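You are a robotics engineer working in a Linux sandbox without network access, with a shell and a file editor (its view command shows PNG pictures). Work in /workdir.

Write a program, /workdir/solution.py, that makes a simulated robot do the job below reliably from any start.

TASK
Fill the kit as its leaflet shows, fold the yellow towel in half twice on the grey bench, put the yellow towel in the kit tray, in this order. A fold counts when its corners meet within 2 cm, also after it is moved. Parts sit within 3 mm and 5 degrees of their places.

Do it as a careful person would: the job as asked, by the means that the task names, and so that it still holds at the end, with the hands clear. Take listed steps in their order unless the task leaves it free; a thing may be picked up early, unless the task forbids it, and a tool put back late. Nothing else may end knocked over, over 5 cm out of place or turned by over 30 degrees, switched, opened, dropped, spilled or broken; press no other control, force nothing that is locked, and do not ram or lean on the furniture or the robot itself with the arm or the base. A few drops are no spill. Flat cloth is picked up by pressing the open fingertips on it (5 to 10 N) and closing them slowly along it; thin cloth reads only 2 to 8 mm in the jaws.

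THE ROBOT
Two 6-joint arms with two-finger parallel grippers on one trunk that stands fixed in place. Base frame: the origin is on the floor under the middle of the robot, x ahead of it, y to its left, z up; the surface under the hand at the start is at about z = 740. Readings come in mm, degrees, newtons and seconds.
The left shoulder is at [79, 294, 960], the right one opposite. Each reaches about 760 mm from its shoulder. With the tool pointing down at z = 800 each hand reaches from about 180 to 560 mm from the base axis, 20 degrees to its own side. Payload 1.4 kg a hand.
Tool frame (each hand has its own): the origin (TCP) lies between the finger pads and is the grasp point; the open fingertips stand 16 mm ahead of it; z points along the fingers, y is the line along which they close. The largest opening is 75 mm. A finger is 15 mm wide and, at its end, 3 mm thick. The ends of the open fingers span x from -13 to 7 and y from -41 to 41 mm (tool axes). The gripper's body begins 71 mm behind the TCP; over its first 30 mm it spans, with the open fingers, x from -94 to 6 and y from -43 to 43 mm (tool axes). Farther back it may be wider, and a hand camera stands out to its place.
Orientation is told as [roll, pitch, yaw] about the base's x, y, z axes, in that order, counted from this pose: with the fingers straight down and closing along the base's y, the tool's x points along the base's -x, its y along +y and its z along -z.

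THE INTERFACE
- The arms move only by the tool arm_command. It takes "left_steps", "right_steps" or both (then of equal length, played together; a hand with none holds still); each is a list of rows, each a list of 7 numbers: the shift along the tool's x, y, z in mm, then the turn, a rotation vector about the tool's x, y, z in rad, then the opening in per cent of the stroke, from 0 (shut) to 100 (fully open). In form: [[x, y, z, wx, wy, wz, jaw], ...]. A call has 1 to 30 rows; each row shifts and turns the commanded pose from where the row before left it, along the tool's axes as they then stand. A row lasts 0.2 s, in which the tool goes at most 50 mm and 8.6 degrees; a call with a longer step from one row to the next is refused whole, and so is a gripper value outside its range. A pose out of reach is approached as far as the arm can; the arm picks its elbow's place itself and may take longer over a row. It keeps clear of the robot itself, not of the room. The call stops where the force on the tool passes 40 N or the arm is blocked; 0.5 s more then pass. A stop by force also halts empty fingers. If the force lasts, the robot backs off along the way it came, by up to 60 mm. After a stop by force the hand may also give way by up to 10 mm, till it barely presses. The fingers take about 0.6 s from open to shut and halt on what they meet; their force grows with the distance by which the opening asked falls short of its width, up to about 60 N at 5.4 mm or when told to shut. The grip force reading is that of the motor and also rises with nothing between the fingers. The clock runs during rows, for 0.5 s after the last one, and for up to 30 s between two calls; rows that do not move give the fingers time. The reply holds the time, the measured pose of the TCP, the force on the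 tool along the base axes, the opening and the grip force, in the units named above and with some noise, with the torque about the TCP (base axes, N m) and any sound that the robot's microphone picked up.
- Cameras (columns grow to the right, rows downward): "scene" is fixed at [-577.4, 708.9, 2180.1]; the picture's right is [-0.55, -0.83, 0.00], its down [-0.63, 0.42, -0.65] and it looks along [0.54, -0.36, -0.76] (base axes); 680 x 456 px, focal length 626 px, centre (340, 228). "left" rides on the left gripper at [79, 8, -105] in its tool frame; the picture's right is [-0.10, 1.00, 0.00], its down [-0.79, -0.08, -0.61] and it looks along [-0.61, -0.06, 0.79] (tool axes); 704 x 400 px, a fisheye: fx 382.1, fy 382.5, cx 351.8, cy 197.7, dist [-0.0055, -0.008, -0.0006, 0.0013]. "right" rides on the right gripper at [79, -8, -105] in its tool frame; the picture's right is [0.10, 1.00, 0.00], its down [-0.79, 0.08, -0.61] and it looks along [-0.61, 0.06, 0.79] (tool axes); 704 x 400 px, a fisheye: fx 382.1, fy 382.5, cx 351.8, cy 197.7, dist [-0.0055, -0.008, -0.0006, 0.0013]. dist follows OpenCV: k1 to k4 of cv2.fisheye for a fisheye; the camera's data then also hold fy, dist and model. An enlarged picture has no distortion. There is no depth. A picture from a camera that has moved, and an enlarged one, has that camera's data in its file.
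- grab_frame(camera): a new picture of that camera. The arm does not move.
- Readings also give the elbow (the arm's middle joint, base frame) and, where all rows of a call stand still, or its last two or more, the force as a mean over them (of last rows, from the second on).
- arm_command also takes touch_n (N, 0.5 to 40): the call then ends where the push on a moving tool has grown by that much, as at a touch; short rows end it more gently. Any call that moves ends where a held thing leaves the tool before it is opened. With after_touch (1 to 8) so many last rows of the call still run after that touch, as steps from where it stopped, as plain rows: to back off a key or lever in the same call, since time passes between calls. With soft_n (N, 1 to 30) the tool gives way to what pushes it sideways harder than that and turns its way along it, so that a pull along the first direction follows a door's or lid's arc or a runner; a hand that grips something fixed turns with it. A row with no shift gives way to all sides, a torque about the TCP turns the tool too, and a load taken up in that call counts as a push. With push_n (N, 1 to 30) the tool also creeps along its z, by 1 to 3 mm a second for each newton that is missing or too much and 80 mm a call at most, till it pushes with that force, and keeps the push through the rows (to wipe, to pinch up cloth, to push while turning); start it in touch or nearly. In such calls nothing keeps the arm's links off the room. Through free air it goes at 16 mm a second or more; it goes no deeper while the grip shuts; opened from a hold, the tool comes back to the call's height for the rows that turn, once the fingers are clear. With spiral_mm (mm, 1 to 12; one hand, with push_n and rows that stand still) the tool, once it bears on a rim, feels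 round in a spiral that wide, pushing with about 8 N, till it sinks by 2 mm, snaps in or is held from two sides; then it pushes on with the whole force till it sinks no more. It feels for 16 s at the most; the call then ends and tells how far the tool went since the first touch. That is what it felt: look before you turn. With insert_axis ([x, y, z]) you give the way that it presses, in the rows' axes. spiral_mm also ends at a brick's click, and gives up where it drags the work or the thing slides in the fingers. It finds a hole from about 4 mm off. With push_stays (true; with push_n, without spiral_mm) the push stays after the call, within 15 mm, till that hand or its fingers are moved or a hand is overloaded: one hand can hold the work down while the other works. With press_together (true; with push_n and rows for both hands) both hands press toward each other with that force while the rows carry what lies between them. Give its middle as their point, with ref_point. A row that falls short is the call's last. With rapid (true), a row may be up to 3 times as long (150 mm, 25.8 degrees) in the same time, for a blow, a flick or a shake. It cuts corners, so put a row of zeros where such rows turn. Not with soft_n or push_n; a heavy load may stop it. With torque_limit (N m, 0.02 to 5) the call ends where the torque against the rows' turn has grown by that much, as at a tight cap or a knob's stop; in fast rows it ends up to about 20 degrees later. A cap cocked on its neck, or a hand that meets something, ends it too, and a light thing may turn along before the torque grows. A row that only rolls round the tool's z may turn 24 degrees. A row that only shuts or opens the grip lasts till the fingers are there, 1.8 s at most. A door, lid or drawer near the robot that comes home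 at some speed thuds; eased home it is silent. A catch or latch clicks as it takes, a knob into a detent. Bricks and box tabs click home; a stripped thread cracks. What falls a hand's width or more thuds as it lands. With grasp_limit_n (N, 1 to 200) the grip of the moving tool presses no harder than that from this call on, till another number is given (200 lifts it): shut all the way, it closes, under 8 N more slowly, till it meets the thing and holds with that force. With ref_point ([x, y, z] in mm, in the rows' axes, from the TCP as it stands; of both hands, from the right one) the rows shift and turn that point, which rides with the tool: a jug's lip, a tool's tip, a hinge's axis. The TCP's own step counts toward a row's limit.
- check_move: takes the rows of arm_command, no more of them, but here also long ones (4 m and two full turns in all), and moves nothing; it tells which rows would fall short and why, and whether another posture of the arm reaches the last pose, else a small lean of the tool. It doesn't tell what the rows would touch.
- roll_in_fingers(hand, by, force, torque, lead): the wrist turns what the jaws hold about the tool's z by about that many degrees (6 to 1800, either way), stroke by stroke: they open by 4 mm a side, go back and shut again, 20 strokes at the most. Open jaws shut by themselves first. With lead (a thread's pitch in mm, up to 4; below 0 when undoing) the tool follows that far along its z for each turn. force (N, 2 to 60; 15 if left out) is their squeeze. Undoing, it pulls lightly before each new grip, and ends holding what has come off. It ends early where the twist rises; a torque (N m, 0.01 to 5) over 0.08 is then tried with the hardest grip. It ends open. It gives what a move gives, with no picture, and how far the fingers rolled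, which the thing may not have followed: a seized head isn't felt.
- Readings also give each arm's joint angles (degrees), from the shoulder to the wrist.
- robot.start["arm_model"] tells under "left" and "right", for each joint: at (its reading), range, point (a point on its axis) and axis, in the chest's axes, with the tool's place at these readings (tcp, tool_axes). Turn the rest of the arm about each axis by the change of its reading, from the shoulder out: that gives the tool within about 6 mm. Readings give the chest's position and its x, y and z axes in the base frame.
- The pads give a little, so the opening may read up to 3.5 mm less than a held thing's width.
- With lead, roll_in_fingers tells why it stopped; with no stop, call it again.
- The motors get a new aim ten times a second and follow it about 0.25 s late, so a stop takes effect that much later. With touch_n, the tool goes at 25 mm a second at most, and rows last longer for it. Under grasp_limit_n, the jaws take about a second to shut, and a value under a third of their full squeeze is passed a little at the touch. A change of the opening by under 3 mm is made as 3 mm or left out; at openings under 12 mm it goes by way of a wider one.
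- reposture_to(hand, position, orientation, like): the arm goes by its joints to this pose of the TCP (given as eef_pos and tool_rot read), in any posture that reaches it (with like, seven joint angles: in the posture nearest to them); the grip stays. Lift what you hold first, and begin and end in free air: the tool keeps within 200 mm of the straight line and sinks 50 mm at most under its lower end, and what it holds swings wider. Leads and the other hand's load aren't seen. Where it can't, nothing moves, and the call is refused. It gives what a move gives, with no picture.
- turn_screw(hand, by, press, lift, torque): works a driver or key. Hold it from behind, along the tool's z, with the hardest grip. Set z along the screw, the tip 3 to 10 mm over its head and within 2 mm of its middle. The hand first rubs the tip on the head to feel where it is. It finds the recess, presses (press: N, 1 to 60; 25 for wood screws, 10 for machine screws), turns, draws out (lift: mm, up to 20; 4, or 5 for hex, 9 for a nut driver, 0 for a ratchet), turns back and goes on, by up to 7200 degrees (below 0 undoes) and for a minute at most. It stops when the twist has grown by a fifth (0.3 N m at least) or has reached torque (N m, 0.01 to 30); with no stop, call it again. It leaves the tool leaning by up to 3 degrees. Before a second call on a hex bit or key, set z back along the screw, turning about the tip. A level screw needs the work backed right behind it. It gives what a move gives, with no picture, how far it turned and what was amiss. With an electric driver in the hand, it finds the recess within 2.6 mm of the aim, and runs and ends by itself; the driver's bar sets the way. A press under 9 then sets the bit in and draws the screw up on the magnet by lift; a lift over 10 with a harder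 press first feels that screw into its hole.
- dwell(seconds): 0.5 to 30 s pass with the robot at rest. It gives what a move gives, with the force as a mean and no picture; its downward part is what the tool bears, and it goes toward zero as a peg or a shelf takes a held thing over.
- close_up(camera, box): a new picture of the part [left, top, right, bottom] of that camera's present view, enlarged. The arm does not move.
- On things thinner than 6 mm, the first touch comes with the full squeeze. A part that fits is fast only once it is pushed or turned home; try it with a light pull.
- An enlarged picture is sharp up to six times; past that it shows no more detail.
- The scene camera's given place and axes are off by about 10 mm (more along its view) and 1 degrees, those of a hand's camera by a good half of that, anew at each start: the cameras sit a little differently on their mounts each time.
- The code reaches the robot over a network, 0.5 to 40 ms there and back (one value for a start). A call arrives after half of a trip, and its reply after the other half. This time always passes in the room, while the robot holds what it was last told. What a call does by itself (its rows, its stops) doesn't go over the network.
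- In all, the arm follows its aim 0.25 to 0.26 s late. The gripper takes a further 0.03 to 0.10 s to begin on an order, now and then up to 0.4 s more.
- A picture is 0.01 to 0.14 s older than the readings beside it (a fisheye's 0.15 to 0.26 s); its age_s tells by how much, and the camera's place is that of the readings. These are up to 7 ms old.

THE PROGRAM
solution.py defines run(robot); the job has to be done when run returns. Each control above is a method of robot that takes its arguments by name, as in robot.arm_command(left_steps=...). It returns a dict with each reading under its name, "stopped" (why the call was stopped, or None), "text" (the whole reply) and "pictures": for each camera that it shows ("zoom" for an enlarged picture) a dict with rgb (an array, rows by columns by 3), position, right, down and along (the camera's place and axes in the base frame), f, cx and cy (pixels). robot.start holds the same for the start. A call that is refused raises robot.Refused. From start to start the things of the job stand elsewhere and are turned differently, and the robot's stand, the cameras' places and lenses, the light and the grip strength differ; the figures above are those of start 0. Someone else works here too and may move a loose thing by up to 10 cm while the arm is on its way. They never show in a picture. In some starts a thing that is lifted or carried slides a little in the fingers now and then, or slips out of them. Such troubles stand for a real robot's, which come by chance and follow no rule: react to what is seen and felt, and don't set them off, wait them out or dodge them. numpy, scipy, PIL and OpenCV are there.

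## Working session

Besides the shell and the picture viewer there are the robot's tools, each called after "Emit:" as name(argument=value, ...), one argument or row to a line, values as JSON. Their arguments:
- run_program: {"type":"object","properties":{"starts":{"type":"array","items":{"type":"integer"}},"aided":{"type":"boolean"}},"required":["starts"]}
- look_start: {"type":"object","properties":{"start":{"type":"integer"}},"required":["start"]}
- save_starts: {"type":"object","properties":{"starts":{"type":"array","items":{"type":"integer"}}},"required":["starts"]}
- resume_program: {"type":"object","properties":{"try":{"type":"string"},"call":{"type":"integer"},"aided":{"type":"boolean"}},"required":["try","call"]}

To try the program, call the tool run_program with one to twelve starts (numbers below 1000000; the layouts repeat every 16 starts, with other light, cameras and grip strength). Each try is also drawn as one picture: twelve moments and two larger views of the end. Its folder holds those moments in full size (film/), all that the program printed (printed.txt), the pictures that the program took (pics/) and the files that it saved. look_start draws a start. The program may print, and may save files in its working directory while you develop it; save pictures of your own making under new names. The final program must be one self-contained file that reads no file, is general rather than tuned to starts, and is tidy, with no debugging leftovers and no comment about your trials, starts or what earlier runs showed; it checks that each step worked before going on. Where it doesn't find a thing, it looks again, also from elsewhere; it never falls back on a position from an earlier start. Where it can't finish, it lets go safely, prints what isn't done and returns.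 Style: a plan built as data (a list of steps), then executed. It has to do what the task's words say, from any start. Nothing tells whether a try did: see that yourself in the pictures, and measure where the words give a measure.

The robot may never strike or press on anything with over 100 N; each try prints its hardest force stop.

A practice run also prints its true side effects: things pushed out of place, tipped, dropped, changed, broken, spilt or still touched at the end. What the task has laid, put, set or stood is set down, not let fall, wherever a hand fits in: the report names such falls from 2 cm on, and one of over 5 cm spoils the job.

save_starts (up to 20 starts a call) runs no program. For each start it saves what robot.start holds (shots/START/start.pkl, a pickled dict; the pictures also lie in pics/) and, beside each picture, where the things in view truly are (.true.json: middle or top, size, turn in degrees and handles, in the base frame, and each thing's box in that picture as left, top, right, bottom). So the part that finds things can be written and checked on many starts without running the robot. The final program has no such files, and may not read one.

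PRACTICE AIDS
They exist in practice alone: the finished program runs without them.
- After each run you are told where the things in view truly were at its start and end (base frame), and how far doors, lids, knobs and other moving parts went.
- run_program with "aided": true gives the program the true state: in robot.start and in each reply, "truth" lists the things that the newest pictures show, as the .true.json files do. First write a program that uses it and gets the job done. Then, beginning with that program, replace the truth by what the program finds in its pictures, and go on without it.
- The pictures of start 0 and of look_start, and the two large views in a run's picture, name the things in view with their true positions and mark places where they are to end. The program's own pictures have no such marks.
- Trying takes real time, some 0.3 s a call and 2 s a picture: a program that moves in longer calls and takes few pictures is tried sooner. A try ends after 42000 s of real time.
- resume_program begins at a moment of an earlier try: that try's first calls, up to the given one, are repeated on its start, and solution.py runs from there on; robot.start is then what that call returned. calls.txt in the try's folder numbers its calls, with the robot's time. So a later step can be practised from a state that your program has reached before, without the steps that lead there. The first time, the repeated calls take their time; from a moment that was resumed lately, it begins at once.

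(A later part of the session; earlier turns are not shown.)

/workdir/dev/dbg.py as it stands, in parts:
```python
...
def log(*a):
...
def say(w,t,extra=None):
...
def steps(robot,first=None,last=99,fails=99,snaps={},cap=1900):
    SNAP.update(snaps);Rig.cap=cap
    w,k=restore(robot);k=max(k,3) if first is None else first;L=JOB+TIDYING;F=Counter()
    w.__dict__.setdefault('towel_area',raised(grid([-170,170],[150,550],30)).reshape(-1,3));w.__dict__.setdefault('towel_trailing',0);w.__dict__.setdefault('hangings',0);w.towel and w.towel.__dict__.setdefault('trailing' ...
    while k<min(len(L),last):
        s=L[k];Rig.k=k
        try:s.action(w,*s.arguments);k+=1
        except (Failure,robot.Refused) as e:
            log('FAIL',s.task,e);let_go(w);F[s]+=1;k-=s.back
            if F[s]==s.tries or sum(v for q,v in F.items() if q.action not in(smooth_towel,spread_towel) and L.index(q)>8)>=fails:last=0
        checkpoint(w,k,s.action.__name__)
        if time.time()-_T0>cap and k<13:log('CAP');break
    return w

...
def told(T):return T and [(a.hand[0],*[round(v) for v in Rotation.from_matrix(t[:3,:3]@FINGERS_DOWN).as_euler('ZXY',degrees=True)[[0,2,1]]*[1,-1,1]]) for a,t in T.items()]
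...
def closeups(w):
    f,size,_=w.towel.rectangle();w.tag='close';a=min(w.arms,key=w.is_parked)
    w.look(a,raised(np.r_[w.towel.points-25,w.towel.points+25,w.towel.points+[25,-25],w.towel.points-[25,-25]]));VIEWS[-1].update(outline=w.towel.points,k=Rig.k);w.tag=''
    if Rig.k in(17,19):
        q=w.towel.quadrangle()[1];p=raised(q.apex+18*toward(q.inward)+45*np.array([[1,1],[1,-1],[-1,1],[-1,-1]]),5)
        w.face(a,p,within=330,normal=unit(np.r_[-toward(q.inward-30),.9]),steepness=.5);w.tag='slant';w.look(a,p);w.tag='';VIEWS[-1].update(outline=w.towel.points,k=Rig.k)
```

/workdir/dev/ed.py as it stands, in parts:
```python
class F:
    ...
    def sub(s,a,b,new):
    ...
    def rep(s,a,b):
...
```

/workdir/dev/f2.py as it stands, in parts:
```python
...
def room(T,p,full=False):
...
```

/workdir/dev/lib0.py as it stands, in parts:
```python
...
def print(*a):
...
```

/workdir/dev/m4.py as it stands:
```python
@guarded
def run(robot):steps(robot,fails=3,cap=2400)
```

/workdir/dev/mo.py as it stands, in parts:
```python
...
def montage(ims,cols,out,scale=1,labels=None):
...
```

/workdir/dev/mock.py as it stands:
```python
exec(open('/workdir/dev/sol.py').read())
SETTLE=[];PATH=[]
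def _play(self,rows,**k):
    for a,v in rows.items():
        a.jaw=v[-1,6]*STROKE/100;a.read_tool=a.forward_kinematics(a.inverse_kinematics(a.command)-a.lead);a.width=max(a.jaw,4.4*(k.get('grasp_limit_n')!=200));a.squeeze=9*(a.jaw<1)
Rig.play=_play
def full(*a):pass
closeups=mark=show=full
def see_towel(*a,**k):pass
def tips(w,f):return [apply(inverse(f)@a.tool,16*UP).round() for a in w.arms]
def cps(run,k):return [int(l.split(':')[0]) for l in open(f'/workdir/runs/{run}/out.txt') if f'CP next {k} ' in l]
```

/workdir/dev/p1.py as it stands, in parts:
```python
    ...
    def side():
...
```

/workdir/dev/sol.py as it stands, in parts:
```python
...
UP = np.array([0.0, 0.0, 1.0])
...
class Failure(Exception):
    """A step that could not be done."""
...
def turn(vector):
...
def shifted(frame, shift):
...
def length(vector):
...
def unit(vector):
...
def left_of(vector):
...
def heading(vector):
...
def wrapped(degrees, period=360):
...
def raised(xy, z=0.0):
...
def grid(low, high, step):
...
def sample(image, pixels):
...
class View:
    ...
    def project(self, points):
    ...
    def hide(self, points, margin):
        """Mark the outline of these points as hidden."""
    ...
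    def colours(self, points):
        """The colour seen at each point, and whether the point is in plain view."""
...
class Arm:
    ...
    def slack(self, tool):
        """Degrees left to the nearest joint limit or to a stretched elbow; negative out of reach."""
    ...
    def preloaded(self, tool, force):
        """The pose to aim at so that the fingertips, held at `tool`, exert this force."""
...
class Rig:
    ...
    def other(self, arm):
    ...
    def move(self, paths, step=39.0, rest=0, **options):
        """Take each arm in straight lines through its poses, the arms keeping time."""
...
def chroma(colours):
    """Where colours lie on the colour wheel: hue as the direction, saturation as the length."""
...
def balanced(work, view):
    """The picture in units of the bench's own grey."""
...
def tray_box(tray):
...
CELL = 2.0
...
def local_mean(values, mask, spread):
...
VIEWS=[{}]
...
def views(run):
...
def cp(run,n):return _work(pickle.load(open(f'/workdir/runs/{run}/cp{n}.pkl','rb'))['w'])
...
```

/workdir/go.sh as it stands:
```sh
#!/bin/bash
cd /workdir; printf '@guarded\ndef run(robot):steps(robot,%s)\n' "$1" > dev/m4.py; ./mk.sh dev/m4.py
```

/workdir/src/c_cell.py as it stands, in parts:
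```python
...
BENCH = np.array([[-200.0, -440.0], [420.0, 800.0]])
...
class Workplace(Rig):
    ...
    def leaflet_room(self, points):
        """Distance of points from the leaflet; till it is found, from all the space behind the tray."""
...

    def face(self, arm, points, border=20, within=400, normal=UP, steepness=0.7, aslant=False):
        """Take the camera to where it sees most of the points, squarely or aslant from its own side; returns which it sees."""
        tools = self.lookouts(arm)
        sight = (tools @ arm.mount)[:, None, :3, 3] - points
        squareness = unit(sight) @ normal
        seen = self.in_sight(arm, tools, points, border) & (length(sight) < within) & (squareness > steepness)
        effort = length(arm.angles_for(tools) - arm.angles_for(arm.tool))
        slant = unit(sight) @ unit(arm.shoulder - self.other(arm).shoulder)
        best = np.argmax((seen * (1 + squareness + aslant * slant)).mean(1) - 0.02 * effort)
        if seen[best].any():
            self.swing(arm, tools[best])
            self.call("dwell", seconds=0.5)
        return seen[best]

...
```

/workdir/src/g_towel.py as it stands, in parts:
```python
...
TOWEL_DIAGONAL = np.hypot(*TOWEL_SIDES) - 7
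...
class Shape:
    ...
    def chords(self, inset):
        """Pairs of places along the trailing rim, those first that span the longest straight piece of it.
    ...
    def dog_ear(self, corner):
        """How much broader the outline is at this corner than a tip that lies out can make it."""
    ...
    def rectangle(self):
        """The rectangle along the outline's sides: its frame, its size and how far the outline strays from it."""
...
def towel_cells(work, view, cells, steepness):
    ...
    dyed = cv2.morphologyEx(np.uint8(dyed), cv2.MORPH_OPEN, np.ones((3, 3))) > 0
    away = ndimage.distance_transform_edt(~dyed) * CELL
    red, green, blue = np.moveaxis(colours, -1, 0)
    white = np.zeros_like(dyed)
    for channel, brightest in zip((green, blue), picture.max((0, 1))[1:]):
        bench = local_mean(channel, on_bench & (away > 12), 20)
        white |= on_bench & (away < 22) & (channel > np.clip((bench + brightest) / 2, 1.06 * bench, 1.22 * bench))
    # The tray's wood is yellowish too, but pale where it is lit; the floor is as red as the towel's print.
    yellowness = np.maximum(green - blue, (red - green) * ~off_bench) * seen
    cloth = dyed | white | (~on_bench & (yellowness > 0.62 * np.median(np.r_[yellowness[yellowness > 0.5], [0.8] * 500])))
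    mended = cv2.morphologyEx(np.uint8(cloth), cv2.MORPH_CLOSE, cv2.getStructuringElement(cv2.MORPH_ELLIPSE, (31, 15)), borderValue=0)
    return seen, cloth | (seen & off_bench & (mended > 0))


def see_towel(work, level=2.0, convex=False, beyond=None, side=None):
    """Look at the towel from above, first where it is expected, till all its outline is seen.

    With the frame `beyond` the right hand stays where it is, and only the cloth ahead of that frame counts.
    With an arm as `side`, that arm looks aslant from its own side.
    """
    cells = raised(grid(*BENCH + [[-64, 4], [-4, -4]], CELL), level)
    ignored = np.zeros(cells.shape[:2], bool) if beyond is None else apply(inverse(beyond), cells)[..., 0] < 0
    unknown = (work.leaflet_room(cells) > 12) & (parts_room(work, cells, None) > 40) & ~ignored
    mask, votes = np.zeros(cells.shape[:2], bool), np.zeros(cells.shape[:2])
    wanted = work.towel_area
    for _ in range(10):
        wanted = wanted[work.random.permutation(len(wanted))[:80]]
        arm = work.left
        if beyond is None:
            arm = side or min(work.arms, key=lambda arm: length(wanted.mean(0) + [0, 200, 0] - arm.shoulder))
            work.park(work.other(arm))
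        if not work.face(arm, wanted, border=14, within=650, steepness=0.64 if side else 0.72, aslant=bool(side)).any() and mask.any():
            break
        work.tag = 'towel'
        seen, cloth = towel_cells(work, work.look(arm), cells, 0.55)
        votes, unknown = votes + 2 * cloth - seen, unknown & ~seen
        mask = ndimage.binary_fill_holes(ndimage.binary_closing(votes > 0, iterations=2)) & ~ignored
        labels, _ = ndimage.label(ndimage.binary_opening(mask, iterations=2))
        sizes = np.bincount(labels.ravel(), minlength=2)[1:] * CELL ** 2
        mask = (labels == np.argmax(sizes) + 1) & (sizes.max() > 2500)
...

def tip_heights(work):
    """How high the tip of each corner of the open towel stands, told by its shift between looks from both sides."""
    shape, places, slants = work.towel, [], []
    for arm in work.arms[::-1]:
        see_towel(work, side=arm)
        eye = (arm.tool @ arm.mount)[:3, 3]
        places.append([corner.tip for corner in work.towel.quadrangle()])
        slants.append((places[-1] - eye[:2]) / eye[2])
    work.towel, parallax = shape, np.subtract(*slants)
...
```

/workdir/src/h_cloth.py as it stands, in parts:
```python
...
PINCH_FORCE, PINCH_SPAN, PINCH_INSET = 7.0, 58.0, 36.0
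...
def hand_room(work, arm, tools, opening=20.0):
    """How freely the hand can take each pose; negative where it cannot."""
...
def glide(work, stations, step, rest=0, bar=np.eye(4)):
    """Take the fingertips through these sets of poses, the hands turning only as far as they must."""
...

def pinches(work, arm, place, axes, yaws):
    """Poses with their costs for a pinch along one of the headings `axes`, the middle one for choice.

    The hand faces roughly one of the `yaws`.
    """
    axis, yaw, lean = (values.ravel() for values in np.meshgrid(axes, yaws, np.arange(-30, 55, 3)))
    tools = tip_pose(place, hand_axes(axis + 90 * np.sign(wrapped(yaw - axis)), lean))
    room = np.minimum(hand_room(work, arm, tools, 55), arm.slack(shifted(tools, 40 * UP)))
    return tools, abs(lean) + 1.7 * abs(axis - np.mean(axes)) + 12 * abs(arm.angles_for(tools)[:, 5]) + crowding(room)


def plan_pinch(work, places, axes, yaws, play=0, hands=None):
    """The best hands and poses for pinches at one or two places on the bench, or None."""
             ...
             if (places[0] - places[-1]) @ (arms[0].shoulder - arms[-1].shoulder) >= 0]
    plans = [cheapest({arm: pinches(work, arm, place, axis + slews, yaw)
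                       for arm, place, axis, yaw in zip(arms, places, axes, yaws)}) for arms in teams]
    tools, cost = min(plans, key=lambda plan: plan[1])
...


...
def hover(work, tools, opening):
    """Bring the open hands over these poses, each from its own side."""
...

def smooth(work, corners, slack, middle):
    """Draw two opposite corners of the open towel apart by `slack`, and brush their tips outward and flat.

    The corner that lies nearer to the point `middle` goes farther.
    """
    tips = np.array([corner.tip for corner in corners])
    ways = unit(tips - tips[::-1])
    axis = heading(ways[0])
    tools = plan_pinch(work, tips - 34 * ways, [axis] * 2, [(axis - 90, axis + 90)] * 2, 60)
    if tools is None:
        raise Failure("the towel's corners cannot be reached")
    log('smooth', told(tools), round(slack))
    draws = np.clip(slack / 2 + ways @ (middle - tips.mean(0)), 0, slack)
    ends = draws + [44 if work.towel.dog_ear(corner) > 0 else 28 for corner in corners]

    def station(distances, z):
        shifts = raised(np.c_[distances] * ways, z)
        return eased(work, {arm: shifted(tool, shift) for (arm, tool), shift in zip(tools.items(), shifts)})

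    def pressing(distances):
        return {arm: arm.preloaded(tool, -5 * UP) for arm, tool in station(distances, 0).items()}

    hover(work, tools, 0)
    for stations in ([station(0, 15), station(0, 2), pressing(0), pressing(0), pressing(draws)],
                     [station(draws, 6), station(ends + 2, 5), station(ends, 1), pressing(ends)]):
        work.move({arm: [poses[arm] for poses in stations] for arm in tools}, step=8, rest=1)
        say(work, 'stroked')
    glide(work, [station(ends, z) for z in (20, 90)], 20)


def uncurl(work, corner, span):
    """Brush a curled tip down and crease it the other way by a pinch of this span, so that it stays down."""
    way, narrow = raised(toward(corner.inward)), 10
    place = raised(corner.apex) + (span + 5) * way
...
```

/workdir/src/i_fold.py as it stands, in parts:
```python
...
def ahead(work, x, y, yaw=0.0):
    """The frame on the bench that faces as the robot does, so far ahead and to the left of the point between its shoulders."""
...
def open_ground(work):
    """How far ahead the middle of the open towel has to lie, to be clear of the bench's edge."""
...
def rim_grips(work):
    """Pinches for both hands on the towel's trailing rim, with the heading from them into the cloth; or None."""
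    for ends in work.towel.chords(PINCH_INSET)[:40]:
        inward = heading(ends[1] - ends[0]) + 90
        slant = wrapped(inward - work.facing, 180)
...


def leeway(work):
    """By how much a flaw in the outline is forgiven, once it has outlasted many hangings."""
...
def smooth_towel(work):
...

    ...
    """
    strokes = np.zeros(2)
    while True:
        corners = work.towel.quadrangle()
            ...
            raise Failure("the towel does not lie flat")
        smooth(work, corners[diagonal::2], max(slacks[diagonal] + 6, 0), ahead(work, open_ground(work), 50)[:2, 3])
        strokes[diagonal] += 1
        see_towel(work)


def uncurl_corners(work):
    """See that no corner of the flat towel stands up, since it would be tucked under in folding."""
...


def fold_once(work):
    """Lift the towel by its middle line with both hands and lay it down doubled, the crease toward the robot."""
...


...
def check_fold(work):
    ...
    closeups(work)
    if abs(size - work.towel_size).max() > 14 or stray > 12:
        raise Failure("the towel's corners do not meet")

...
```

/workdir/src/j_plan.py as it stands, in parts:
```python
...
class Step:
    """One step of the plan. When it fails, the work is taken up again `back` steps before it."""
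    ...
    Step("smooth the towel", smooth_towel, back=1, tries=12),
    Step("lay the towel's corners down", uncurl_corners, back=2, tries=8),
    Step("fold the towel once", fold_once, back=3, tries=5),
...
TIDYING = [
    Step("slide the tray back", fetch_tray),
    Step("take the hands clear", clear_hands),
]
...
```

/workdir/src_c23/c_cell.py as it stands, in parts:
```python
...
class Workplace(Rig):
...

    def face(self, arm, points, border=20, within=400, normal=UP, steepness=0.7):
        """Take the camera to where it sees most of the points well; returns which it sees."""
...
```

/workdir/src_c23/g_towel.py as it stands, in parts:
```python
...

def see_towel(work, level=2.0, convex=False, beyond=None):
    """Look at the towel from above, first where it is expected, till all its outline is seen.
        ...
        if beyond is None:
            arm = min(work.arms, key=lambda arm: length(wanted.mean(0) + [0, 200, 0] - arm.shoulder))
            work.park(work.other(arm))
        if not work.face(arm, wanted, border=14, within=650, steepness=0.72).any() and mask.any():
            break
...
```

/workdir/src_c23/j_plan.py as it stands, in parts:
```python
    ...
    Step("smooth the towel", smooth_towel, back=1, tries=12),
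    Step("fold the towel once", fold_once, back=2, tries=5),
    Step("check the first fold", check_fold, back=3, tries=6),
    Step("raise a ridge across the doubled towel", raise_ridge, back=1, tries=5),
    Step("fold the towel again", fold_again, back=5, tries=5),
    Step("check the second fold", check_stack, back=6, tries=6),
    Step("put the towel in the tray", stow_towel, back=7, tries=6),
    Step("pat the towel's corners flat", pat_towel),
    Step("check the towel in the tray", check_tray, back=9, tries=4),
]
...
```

View /workdir/dev/v.png

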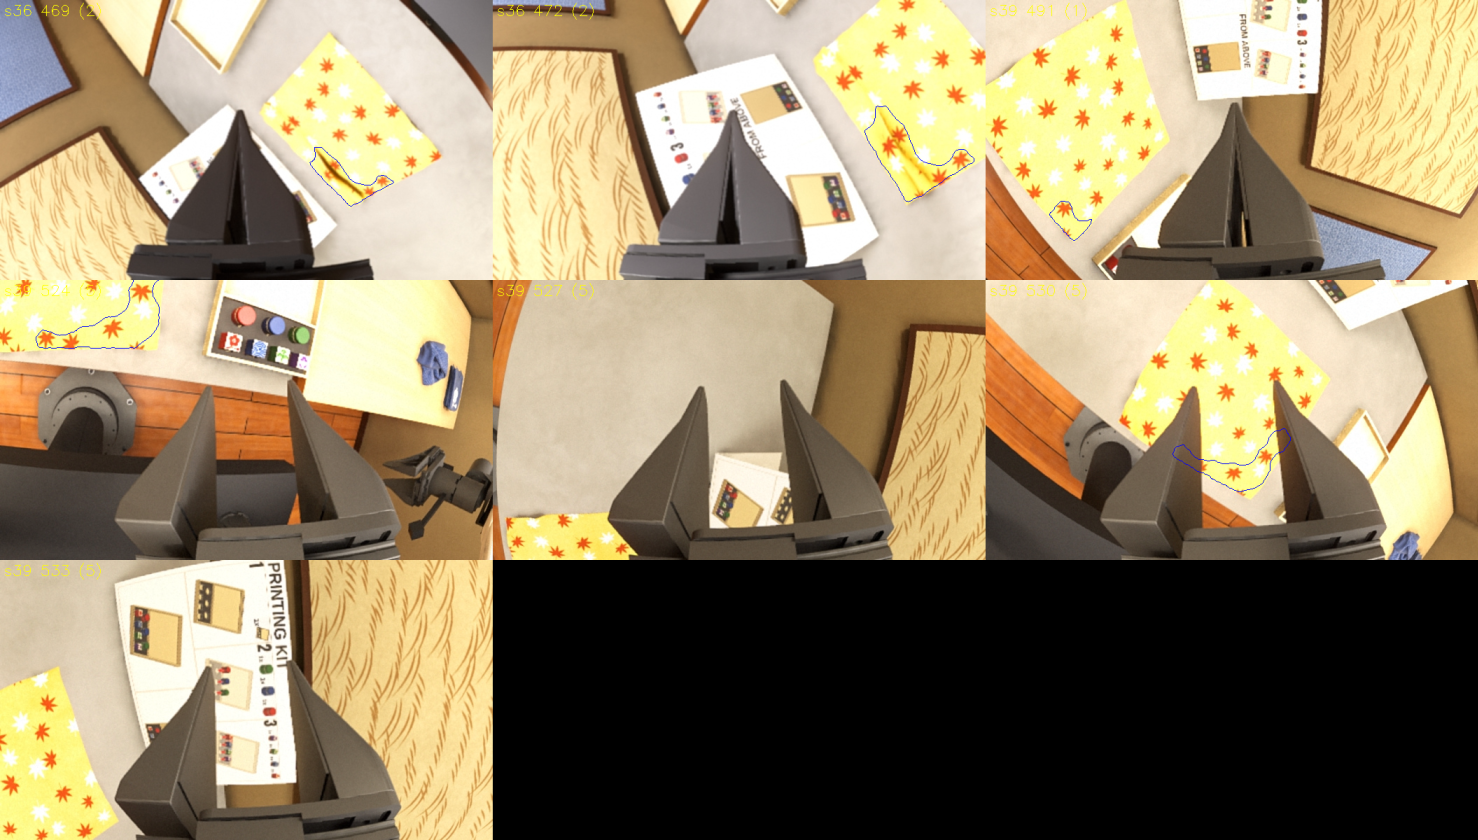

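```bash
cd /workdir/dev && cat > a1.py <<'E'
exec(open('t3.py').read().split("if __name__")[0])
import glob,sys
def wk(r,n):return cp(r,max(k for k in [int(f.split('cp')[-1][:-4]) for f in glob.glob(f'../runs/{r}/cp*.pkl')] if k<=n))
for r in sorted(glob.glob('../runs/165_*')):
    r=r.split('/')[-1];out=[]
    for l in views(r):
        if l['tag']!='towel':continue
        w=wk(r,l['n']);v=l['view'];cells=raised(grid(*BENCH+[[4,4],[-4,-4]],4),2)
        pic=balanced(w,v);px=v.project(cells);col=sample(pic,px);v.hide(tray_box(w.tray),3)
        seen=(sample(v.clear,px)>.99)&(unit(v.eye-cells)[...,2]>.55)&(w.leaflet_room(cells)>4)
        c=chroma(col)[seen];s=length(c);h=heading(c)
        y=s[(s>.15)&(abs(h-55)<25)]
        if len(y)>300:out.append((np.median(y),np.percentile(y,10),np.percentile(s[s<.15],[50,90,99]) if (s<.15).any() else 0,l['n']))
    out.sort(key=lambda o:o[0]);np.set_printoptions(precision=2)
    print(r,len(out),[(round(float(o[0]),2),round(float(o[1]),2),o[2],o[3]) for o in out[:2]],round(float(out[len(out)//2][0]),2),round(float(out[-1][0]),2),max(o[2][1] for o in out).round(2))
E
python3 a1.py
```

```text
165_start32 26 [(0.66, 0.42, array([0.01, 0.02, 0.07]), 440), (0.66, 0.46, array([0.01, 0.02, 0.1 ]), 514)] 0.69 0.74 0.04
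165_start33 27 [(0.42, 0.34, array([0.01, 0.05, 0.1 ]), 383), (0.45, 0.36, array([0.03, 0.08, 0.13]), 336)] 0.49 0.7 0.08
165_start35 27 [(0.39, 0.33, array([0.01, 0.03, 0.1 ]), 639), (0.4, 0.32, array([0.01, 0.04, 0.12]), 502)] 0.44 0.64 0.08
165_start36 35 [(0.24, 0.19, array([0.01, 0.03, 0.12]), 469), (0.26, 0.21, array([0.01, 0.02, 0.1 ]), 596)] 0.35 0.67 0.13
165_start37 39 [(0.3, 0.25, array([0.02, 0.09, 0.14]), 693), (0.3, 0.23, array([0.01, 0.05, 0.14]), 643)] 0.37 0.57 0.11
165_start38 20 [(0.49, 0.43, array([0.01, 0.05, 0.12]), 438), (0.5, 0.43, array([0.01, 0.02, 0.13]), 461)] 0.56 0.64 0.05
165_start39 48 [(0.23, 0.19, array([0.03, 0.09, 0.14]), 524), (0.25, 0.21, array([0.02, 0.03, 0.14]), 530)] 0.31 0.55 0.11
165_start40 30 [(0.64, 0.48, array([0.02, 0.04, 0.12]), 506), (0.64, 0.48, array([0.01, 0.03, 0.12]), 473)] 0.65 0.7 0.06
165_start41 36 [(0.41, 0.34, array([0.01, 0.02, 0.1 ]), 616), (0.45, 0.35, array([0.02, 0.04, 0.11]), 552)] 0.53 0.71 0.1
165_start42 48 [(0.61, 0.49, array([0.02, 0.06, 0.11]), 373), (0.62, 0.41, array([0.01, 0.02, 0.11]), 682)] 0.64 0.74 0.08
165_start45 41 [(0.48, 0.38, array([0.02, 0.05, 0.13]), 424), (0.48, 0.38, array([0.01, 0.03, 0.12]), 535)] 0.51 0.63 0.05
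165_start46 43 [(0.54, 0.45, array([0.01, 0.06, 0.12]), 440), (0.54, 0.45, array([0.01, 0.03, 0.11]), 511)] 0.55 0.67 0.07
```

```bash
cd /workdir && for s in 35 36 33; do grep -n "shape\|FAIL\|CP next \(18\|19\|20\)" runs/165_start$s/out.txt | tail -7 | cut -c1-150; done; cd dev; M=2 python3 v7.py 165 3 0.7 36:9999 35:9999 33:9999 41:9999 45:9999
```

```text
191:639: shape 0.51 [21. 172.] 1 [159. 337.] 4 [5, 4, 5, 5] [[106,11,8],[104,5,1],[93,340,1],[95,338,1]]
197:656: shape 0.42 [-10. 172.] 2 [156. 283.] 8 [4, 5, 5, 4] [[76,41,7],[75,35,1],[65,310,1],[67,309,2]]
206:678: shape 0.14 [58. 20.] 90 [92. 157.] 4 [0, 3, 6, 2] [138,44,1] [[-8,16,0],[0,19,1],[-3,21,2]] SPREAD 21
207:683: CP next 18 check_stack t 1466.5 1593
210:693: CP next 19 stow_towel t 1493.4 1646
211:696: shape 0.26 [61. -247.] 87 [171. 158.] 6 [3, 4, 9, 6] [143,-176,6] [[-5,11,0],[1,9,1],[-2,6,4]] SPREAD 12
212:701: CP next 20 check_tray t 1506.9 1657
203:596: shape 0.5 [28. 123.] 0 [168. 312.] 3 [2, 4, 2, 2] [[110,277,9],[111,-29,2],[109,-34,1],[109,282,1]]
210:616: shape 0.41 [-15. 122.] 0 [167. 259.] 11 [2, 6, 3, 2] [[72,246,8],[71,1,2],[69,-5,1],[71,251,1]]
219:639: shape 0.14 [55. -23.] 89 [92. 162.] 6 [4, 3, 8, 1] [135,22,17] [[5,-19,-8],[2,3,-11],[0,3,-10]] SPREAD 23
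220:645: CP next 18 check_stack t 1499.0 1963
224:656: CP next 19 stow_towel t 1533.3 2049
225:659: shape 0.26 [61. -287.] 89 [161. 172.] 10 [4, 8, 10, 7] [141,-219,18] [[-3,2,-10],[-4,7,-9],[-3,6,-7]] SPREAD 12
226:665: CP next 20 check_tray t 1551.6 2064
159:453: shape 0.51 [1. 9.] 0 [159. 337.] 3 [0, 2, 4, 4] [[79,-159,7],[77,-158,1],[78,177,1],[82,174,10]]
166:473: shape 0.43 [-35. 10.] 0 [161. 282.] 18 [4, 3, 4, 5] [[49,-124,7],[49,-124,1],[48,145,1],[49,142,10]]
175:496: shape 0.16 [57. -80.] 91 [100. 157.] 2 [0, 3, 2, 0] [139,-41,1] [[-10,15,0],[-4,13,2],[-3,11,12]] SPREAD 18
176:501: CP next 18 check_stack t 1164.6 1267
179:511: CP next 19 stow_towel t 1192.3 1305
180:514: shape 0.26 [58. -337.] 92 [173. 157.] 7 [4, 5, 11, 6] [136,-259,6] [[-9,11,1],[-3,9,3],[-3,4,11]] SPREAD 14
181:520: CP next 20 check_tray t 1211.5 1317
```

View /workdir/dev/v.png

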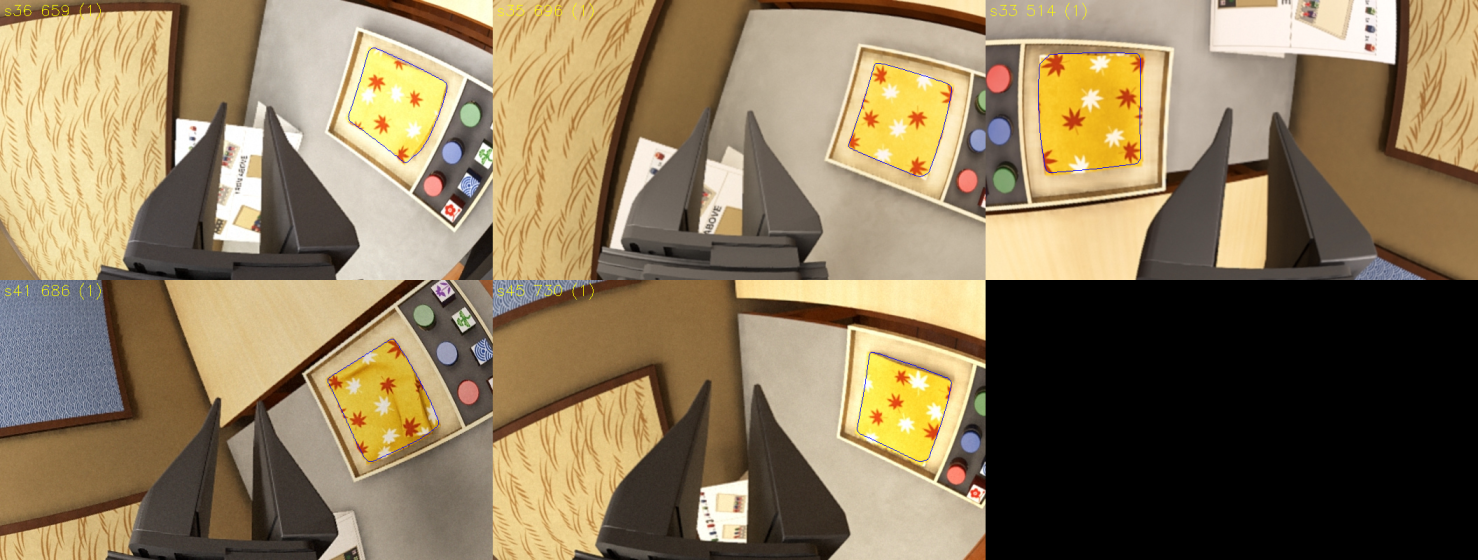

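```bash
cd /workdir && cp dev/sol.py dev/sol165.py && ./ed <<'EOF'
f=F('g')
f.rep('''    saturation = length(chroma(colours)) * seen
    dyed = on_bench & (saturation > 0.55 * np.median(np.r_[saturation[on_bench & (saturation > 0.33)], 0.6]))
    dyed = cv2.morphologyEx(np.uint8(dyed), cv2.MORPH_OPEN, np.ones((3, 3))) > 0
    away = ndimage.distance_transform_edt(~dyed) * CELL
    red, green, blue = np.moveaxis(colours, -1, 0)
''','''    red, green, blue = np.moveaxis(colours, -1, 0)
    saturation, hue = length(chroma(colours)), heading(chroma(colours))
    # Over-exposed cloth is pale, but then it is brighter than the bench.
    dyed = seen & off_tray & np.where(green > 1, saturation > 0.12, ~off_bench & (saturation > 0.25))
    dyed &= saturation > 0.55 * local_mean(saturation, dyed & (hue > 35), 30)
    dyed = cv2.morphologyEx(np.uint8(dyed), cv2.MORPH_OPEN, np.ones((3, 3))) > 0
    away = ndimage.distance_transform_edt(~dyed) * CELL
''')
EOF
./go.sh 'fails=3,cap=2400'; cd dev; cat > a2.py <<'E'
exec(open('sol165.py').read());old=towel_cells
exec(open('t3.py').read().split("if __name__")[0])
import glob,sys,copy
from mo import montage
def wk(r,n):return cp(r,max(k for k in [int(f.split('cp')[-1][:-4]) for f in glob.glob(f'../runs/{r}/cp*.pkl')] if k<=n))
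def main(m):
    m=ndimage.binary_opening(ndimage.binary_fill_holes(ndimage.binary_closing(m,iterations=2)),iterations=2);l,_=ndimage.label(m);s=np.bincount(l.ravel(),minlength=2)[1:]
    m=(l==np.argmax(s)+1)&(s.max()>600)
    return ndimage.binary_fill_holes(cv2.morphologyEx(np.uint8(m), cv2.MORPH_CLOSE, cv2.getStructuringElement(cv2.MORPH_ELLIPSE, (27, 27)), borderValue=0)|m)
R=[]
for r in sorted(glob.glob('../runs/165_*')):
    r=r.split('/')[-1];out=[]
    for l in views(r):
        if l['tag']!='towel':continue
        w=wk(r,l['n']);w.arms=[];cells=raised(grid(*BENCH+[[-64,4],[-4,-4]],2),2)
        (s,a),(_,b)=[f(w,copy.deepcopy(l['view']),cells,.55) for f in(old,towel_cells)];a,b=main(a),main(b)
        d=ndimage.binary_opening(a^b,iterations=1).sum();out.append(int(b.sum()-a.sum()))
        im=l['view'].colours(cells)[0][...,::-1].copy();im[~s]//=2
        for m,c in((a,(0,0,255)),(b,(255,0,0))):cv2.drawContours(im,cv2.findContours(np.uint8(m),0,1)[0],-1,c,1)
        R.append((d,f'{r[9:]} {l["n"]} {d}',im[:280,120:460]))
    print(r,np.percentile(out,[0,10,50,90,100]))
R.sort(key=lambda r:-r[0]);print([r[0] for r in R[:80]]);R=R[:64:2]
montage([r[2] for r in R],8,'v.png',.62,[r[1] for r in R])
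E
python3 a2.py
```

```text
165_start32 [ 29.   34.5  56.   78.  106. ]
165_start33 [-20.   -8.4   9.5  80.5 105. ]
165_start35 [-21.   -0.6  32.   79.4 112. ]
165_start36 [  -11.     17.     74.5   364.5 17113. ]
165_start37 [ 19.   35.8  87.  172.  467. ]
165_start38 [-33.   0.  43.  63.  69.]
165_start39 [  -18.     15.4    67.   7665.6 25081. ]
165_start40 [  0.  20.  64.  89. 157.]
165_start41 [-17.  -10.4  24.   88.  160. ]
165_start42 [  0.   22.4  46.   83.  142. ]
165_start45 [-22.   -0.9  42.5 104.4 134. ]
165_start46 [  0.   20.3  37.5  74.  100. ]
[np.int64(25057), np.int64(17069), np.int64(16182), np.int64(10413), np.int64(9662), np.int64(8294), np.int64(8260), np.int64(7395), np.int64(1452), np.int64(732), np.int64(685), np.int64(598), np.int64(402), np.int64(354), np.int64(273), np.int64(192), np.int64(133), np.int64(79), np.int64(76), np.int64(75), np.int64(73), np.int64(73), np.int64(63), np.int64(50), np.int64(48), np.int64(43), np.int64(42), np.int64(36), np.int64(34), np.int64(34), np.int64(32), np.int64(31), np.int64(30), np.int64(23), np.int64(23), np.int64(23), np.int64(22), np.int64(22), np.int64(21), np.int64(20), np.int64(20), np.int64(17), np.int64(16), np.int64(16), np.int64(14), np.int64(10), np.int64(8), np.int64(8), np.int64(8), np.int64(5), np.int64(5), np.int64(5), np.int64(0), np.int64(0), np.int64(0), np.int64(0), np.int64(0), np.int64(0), np.int64(0), np.int64(0), np.int64(0), np.int64(0), np.int64(0), np.int64(0), np.int64(0), np.int64(0), np.int64(0), np.int64(0), np.int64(0), np.int64(0), np.int64(0), np.int64(0), np.int64(0), np.int64(0), np.int64(0), np.int64(0), np.int64(0), np.int64(0), np.int64(0), np.int64(0)]
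```

View /workdir/dev/v.png

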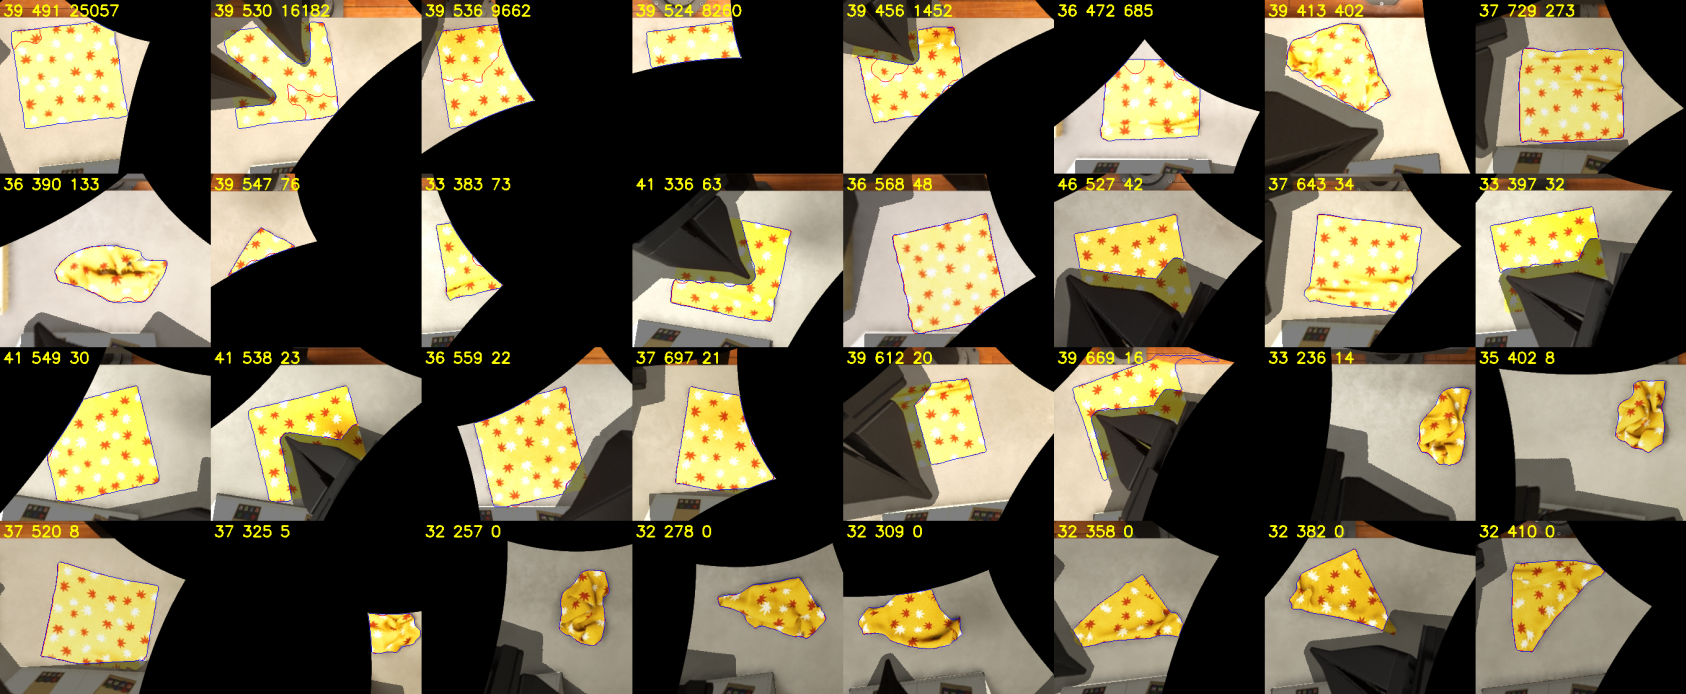

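```bash
cd /workdir && mkdir -p dev/src165 && cp src/*.py dev/src165/ && ./ed <<'EOF'
f=F('g')
f.rep('''    yellowness = np.maximum(green - blue, (red - green) * ~off_bench) * seen
''','''    yellowness = np.maximum(green - blue, red - green) * (seen & (~off_bench | (hue > 35)))
''')
s=open('/workdir/src/g_towel.py').read()
s=s[:s.index('\n\ndef tip_heights')]
s=s.replace(', beyond=None, side=None)',', beyond=None)').replace('''    With an arm as `side`, that arm looks aslant from its own side.
''','').replace('arm = side or min(','arm = min(').replace('steepness=0.64 if side else 0.72, aslant=bool(side)','steepness=0.72')
open('/workdir/src/g_towel.py','w').write(s)
f=F('c')
f.rep(', steepness=0.7, aslant=False)',', steepness=0.7)')
f.rep('most of the points, squarely or aslant from its own side; returns','most of the points, and squarely; returns')
f.rep('''        slant = unit(sight) @ unit(arm.shoulder - self.other(arm).shoulder)
''','')
f.rep(' + aslant * slant','')
f=F('h')
f.rep('''def pinches(work, arm, place, axes, yaws):
    """Poses with their costs for a pinch along one of the headings `axes`, the middle one for choice.

    The hand faces roughly one of the `yaws`.
''','''def pinches(work, arm, place, axes, yaws, travel=UP):
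    """Poses with their costs for a pinch along one of the headings `axes`, the middle one for choice.

    The hand faces roughly one of the `yaws`, and can go on by `travel` without turning.
''')
f.rep('''    room = np.minimum(hand_room(work, arm, tools, 55), arm.slack(shifted(tools, 40 * UP)))
''','''    room = np.minimum(hand_room(work, arm, tools, 55), arm.slack(shifted(tools, travel + 40 * UP)))
    room[room > 0] = np.minimum(room[room > 0], hand_room(work, arm, shifted(tools[room > 0], travel)))
''')
f.rep('play=0, hands=None):','play=0, hands=None, travels=(UP, UP)):')
f.rep('''pinches(work, arm, place, axis + slews, yaw)
                       for arm, place, axis, yaw in zip(arms, places, axes, yaws)}) for arms in teams]''','''pinches(work, arm, place, axis + slews, yaw, travel)
                       for arm, place, axis, yaw, travel in zip(arms, places, axes, yaws, travels)}) for arms in teams]''')
s=open('/workdir/src/h_cloth.py').read()
s=s[:s.index('def smooth(')]+'''def smooth(work, corners, slack, middle):
    """Draw two opposite corners of the open towel apart by `slack`, then brush their tips outward and flat in turn.

    The corner that lies nearer to the point `middle` goes farther.
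    """
    corners = sorted(corners, key=work.towel.dog_ear)
    tips = np.array([corner.tip for corner in corners])
    ways = unit(tips - tips[::-1])
    axis = heading(ways[0])
    askew = np.clip(np.radians(wrapped(corners[1].inward - axis)) * TOWEL_DIAGONAL / 40, -1, 1)
    draws = raised(np.clip(slack / 2 + ways @ (middle - tips.mean(0)), 0, slack)[:, None] * (ways + askew * left_of(ways)))
    for spans in itertools.product(*[(44 if work.towel.dog_ear(corner) > 0 else 28, 0) for corner in corners]):
        ends = draws + raised(np.c_[list(spans)] * ways)
        tools = plan_pinch(work, tips - 34 * ways, [axis] * 2, [(axis - 90, axis + 90)] * 2, 80, travels=ends)
        if tools:
            break
    else:
        raise Failure("the towel's corners cannot be reached")
    log('smooth', told(tools), round(slack), draws[:, :2].round().ravel(), spans)
    paths = {}
    for (arm, tool), draw in zip(tools.items(), draws):
        pressing = [arm.preloaded(shifted(tool, share * draw), -5 * UP) for share in (0, 0, 1)]
        paths[arm] = [shifted(tool, 15 * UP), shifted(tool, 2 * UP), *pressing]
    hover(work, tools, 0)
    work.move(paths, step=8, rest=1)
    say(work, 'stroked')
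    for (arm, tool), draw, end in zip(tools.items(), draws, ends):
        paths[arm] = [shifted(tool, end + z * UP) for z in (5, 1, 30, 90)]
        work.move({arm: [shifted(tool, draw + 6 * UP), *paths[arm][:2], arm.preloaded(shifted(tool, end), -5 * UP)]}, step=8)
    say(work, 'brushed')
    work.move({arm: path[2:3] for arm, path in paths.items()}, step=15)
    glide(work, [{arm: path[3] for arm, path in paths.items()}], 20)
'''
open('/workdir/src/h_cloth.py','w').write(s)
f=F('i')
f.sub('def uncurl_corners','def fold_once','')
f.rep('''        smooth(work, corners[diagonal::2], max(slacks[diagonal] + 6, 0), ahead(work, open_ground(work), 50)[:2, 3])
''','''        smooth(work, corners[diagonal::2], max(slacks[diagonal] + 6, 0), middle)
''')
f.rep('''    strokes = np.zeros(2)
''','''    strokes, x = np.zeros(2), open_ground(work)
    middle = ahead(work, x + min(work.leaflet_room(ahead(work, x + 210, 50)[:3, 3]), 0), 50)[:2, 3]
''')
f.rep('''    for ends in work.towel.chords(PINCH_INSET)[:40]:
''','''    # Where two hems lie on each other, a pinch farther in catches only the upper one.
    doubled = work.towel.share < 0.6 and work.towel.rectangle()[2] < 20
    for ends in work.towel.chords(PINCH_INSET + 18 * doubled)[:40]:
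''')
f.rep('''    if abs(size - work.towel_size).max() > 14 or stray > 12:
''','''    if max(abs(size - work.towel_size).max() - 2, stray) > 7.5 + leeway(work) / 2:
''')
f=F('j')
f.sub('''    Step("lay the towel's corners down"''',''']
TIDYING''','''    Step("fold the towel once", fold_once, back=2, tries=5),
    Step("check the first fold", check_fold, back=3, tries=6),
    Step("raise a ridge across the doubled towel", raise_ridge, back=1, tries=5),
    Step("fold the towel again", fold_again, back=5, tries=5),
    Step("check the second fold", check_stack, back=6, tries=6),
    Step("put the towel in the tray", stow_towel, back=7, tries=6),
    Step("check the towel in the tray", check_tray, back=8, tries=4),
''')
EOF
sed -i 's/if Rig.k in(17,19)/if Rig.k in(16,18)/; s/cap and k<13/cap and k<12/' dev/dbg.py; cat dev/ed.py; grep -n "def fold_once" -B6 -A2 src/i_fold.py; tail -42 src/j_plan.py | head -20; grep -h -B1 "CP next 15 check_fold\|FAIL check the first" runs/165_*/out.txt runs/15[0-9]_*/out.txt | grep shape | cut -c1-130
```

```text
class F:
    def __init__(s,n):
        import glob;s.p=glob.glob(f'/workdir/src/{n}_*.py')[0] if len(n)==1 else '/workdir/'+n;s.t=open(s.p).read()
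    def sub(s,a,b,new):
        i=s.t.index(a);j=s.t.index(b,i+1) if b else len(s.t);s.t=s.t[:i]+new+s.t[j:];return s.w()
    def rep(s,a,b):
        assert a in s.t,a;s.t=s.t.replace(a,b);return s.w()
    def w(s):open(s.p,'w').write(s.t);return s
151-            raise Failure("the towel does not lie flat")
152-        smooth(work, corners[diagonal::2], max(slacks[diagonal] + 6, 0), middle)
153-        strokes[diagonal] += 1
154-        see_towel(work)
155-
156-
157:def fold_once(work):
158-    """Lift the towel by its middle line with both hands and lay it down doubled, the crease toward the robot."""
159-    frame, size, _ = work.towel.rectangle()
    Step("put the ink jars in their pockets", fill_pockets, ("jar",), back=1, tries=3),
    Step("put the stamps in their pockets", fill_pockets, ("stamp",), back=2, tries=3),
    Step("check the kit", check_kit, back=3, tries=3),
    Step("slide the tray aside", make_room),
    Step("spread the towel", spread_towel, tries=8),
    Step("smooth the towel", smooth_towel, back=1, tries=12),
    Step("fold the towel once", fold_once, back=2, tries=5),
    Step("check the first fold", check_fold, back=3, tries=6),
    Step("raise a ridge across the doubled towel", raise_ridge, back=1, tries=5),
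    Step("fold the towel again", fold_again, back=5, tries=5),
    Step("check the second fold", check_stack, back=6, tries=6),
    Step("put the towel in the tray", stow_towel, back=7, tries=6),
    Step("check the towel in the tray", check_tray, back=8, tries=4),
]
TIDYING = [
    Step("slide the tray back", fetch_tray),
    Step("take the hands clear", clear_hands),
]


453: shape 0.51 [1. 9.] 0 [159. 337.] 3 [0, 2, 4, 4] [[79,-159,7],[77,-158,1],[78,177,1],[82,174,10]]
639: shape 0.51 [21. 172.] 1 [159. 337.] 4 [5, 4, 5, 5] [[106,11,8],[104,5,1],[93,340,1],[95,338,1]]
596: shape 0.5 [28. 123.] 0 [168. 312.] 3 [2, 4, 2, 2] [[110,277,9],[111,-29,2],[109,-34,1],[109,282,1]]
516: shape 0.5 [-35. 200.] -1 [156. 341.] 10 [8, 10, 4, 4] [[16,25,5],[43,38,2],[48,371,1],[48,360,3]]
588: shape 0.5 [11. 13.] 1 [158. 336.] 5 [5, 4, 7, 2] [[85,-152,1],[93,-153,4],[87,181,2],[83,180,1]]
358: shape 0.49 [12. 70.] -2 [157. 343.] 25 [3, 2, 19, 11] [[85,-102,6],[85,-89,4],[67,247,4],[64,226,4]]
621: shape 0.5 [5. 71.] 2 [154. 341.] 9 [1, 6, 12, 2] [[85,-98,2],[86,-87,1],[50,246,8],[76,233,1]]
682: shape 0.49 [-16. 169.] 0 [165. 317.] 5 [1, 7, 2, 2] [[66,325,7],[64,15,1],[62,11,1],[65,329,1]]
667: shape 0.5 [-27. 57.] 0 [158. 338.] 3 [1, 4, 3, 3] [[50,-106,1],[51,-107,7],[52,228,2],[48,228,1]]
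655: shape 0.49 [-27. 65.] 0 [156. 333.] 3 [3, 4, 3, 3] [[52,-101,7],[50,-104,1],[53,232,1],[53,225,12]]
473: shape 0.51 [-42. 39.] -29 [165. 323.] 15 [4, 8, 6, 1] [[107,143,1],[-41,-133,6],[-89,-130,2],[98,123,1]]
```

```bash
cd /workdir && cat > strip.py <<'E'
import ast,glob,re,sys
from collections import Counter
src=''.join(open(f).read() for f in sorted(glob.glob('/workdir/src/[a-y]_*.py')))
L=src.split('\n');drop=set()
for n in ast.walk(ast.parse(src)):
    if isinstance(n,(ast.Expr,ast.Assign,ast.AugAssign)):
        t=ast.unparse(n)
        if re.match(r'(log|say|full|show|mark|closeups|snap|peek)\(|work\.tag =|VIEWS|SETTLE|o = \[\]|o\.append|\w+\.dbg =|\w+ = \w+\.dbg',t):drop|=set(range(n.lineno-1,n.end_lineno))
out='\n'.join(l for k,l in enumerate(L) if k not in drop).rstrip('\n')+'\n'
out=re.sub(r'\n{4,}','\n\n\n',out)
T=ast.parse(out);open(sys.argv[1],'w').write(out)
words=Counter(n.id if isinstance(n,ast.Name) else n.attr for n in ast.walk(T) if isinstance(n,(ast.Name,ast.Attribute)) and isinstance(n.ctx,ast.Load))
import builtins
defined=set(dir(builtins))
for n in ast.walk(T):
    name=n.name if isinstance(n,(ast.FunctionDef,ast.ClassDef)) else (n.asname or n.name) if isinstance(n,ast.alias) else n.id if isinstance(n,ast.Name) and isinstance(n.ctx,ast.Store) else n.attr if isinstance(n,ast.Attribute) and isinstance(n.ctx,ast.Store) else n.arg if isinstance(n,ast.arg) else n.name if isinstance(n,ast.ExceptHandler) else None
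    defined.add(name)
    if name and not words[name] and name[0]!='_' and name!='run':print('unused',name,getattr(n,'lineno',''))
    if isinstance(n,ast.FunctionDef):
        ld={m.id for m in ast.walk(n) if isinstance(m,ast.Name) and isinstance(m.ctx,ast.Load)}
        u={m.id if isinstance(m,ast.Name) else m.arg for m in ast.walk(n) if isinstance(m,(ast.Name,ast.arg))}-ld-{'_'}
        if u:print('unused in',n.name,u)
print('undefined',{n.id for n in ast.walk(T) if isinstance(n,ast.Name)}-defined)
print(len(out.split('\n')),'lines; over 120:',sum(len(l)>120 for l in out.split('\n')),'longest',max(map(len,out.split('\n'))),'; dbg' ,re.findall(r".*(?:dbg|truth|Rig\.).*",out))
E
python3 strip.py dev/clean.py; ./go.sh 'fails=3,cap=2400'; cd dev; cat t1.py; python3 t3.py 2>&1 | cut -c1-220 | tail -40
```

```text
unused in parts_in {'eye'}
unused in fit_part {'eye'}
unused linear_sum_assignment 16
unused in drawn_in {'self'}
undefined set()
2336 lines; over 120: 22 longest 142 ; dbg []
exec(open('mock.py').read())
for r in ('159_start14','159_start7','159_start15','159_start4'):
    w=cp(r,cps(r,12)[0])
    for c in w.towel.quadrangle():uncurl(w,c,34)
    smooth(w,w.towel.quadrangle()[::2],20,np.zeros(2))
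    w.call=lambda *a,**k:0
    for arm in w.arms[::-1]:
        w.park(w.other(arm));n=unit(UP + 0.6 * unit(arm.shoulder - w.other(arm).shoulder))
        s=w.face(arm,w.towel_area[::40],14,650,UP,.64,True);print(arm.hand,s.mean(),(arm.tool@arm.mount)[:3,3],w.towel.points.mean(0))
    uncurl_corners(w)
165_start37 496 [ 26.9 109.7] [200.   75.9] 3.0000000000000004
smooth [('r', -48, 0, 0), ('l', -38, 45, 0)] 34 [-38.   2.  10.  -1.] (28, 0)
    [('l', [156.0, 364.0, 91.0], 0, 56, 10, 103)]
    [('l', [169.0, 244.0, 95.0], 0, 66, 10, 67)]
165_start37 683 [ 26.9 109.7] [200.   75.9] 3.0000000000000004
smooth [('r', -48, 0, 0), ('l', -38, 45, 0)] 22 [-23.   1.   8.  -1.] (28, 0)
    [('l', [156.0, 366.0, 91.0], 0, 56, 10, 104)]
    [('l', [168.0, 246.0, 95.0], 0, 66, 10, 68)]
165_start37 554 [ 26.9 109.7] [200.   75.9] 3.0000000000000004
Traceback (most recent call last):
  File "/workdir/dev/t3.py", line 13, in <module>
    smooth(w,q[1-d::2],sl,ahead(w,open_ground(w),50)[:2,3])
    ~~~~~~^^^^^^^^^^^^^^^^^^^^^^^^^^^^^^^^^^^^^^^^^^^^^^^^^
  File "<string>", line 2001, in smooth
Failure: the towel's corners cannot be reached
```

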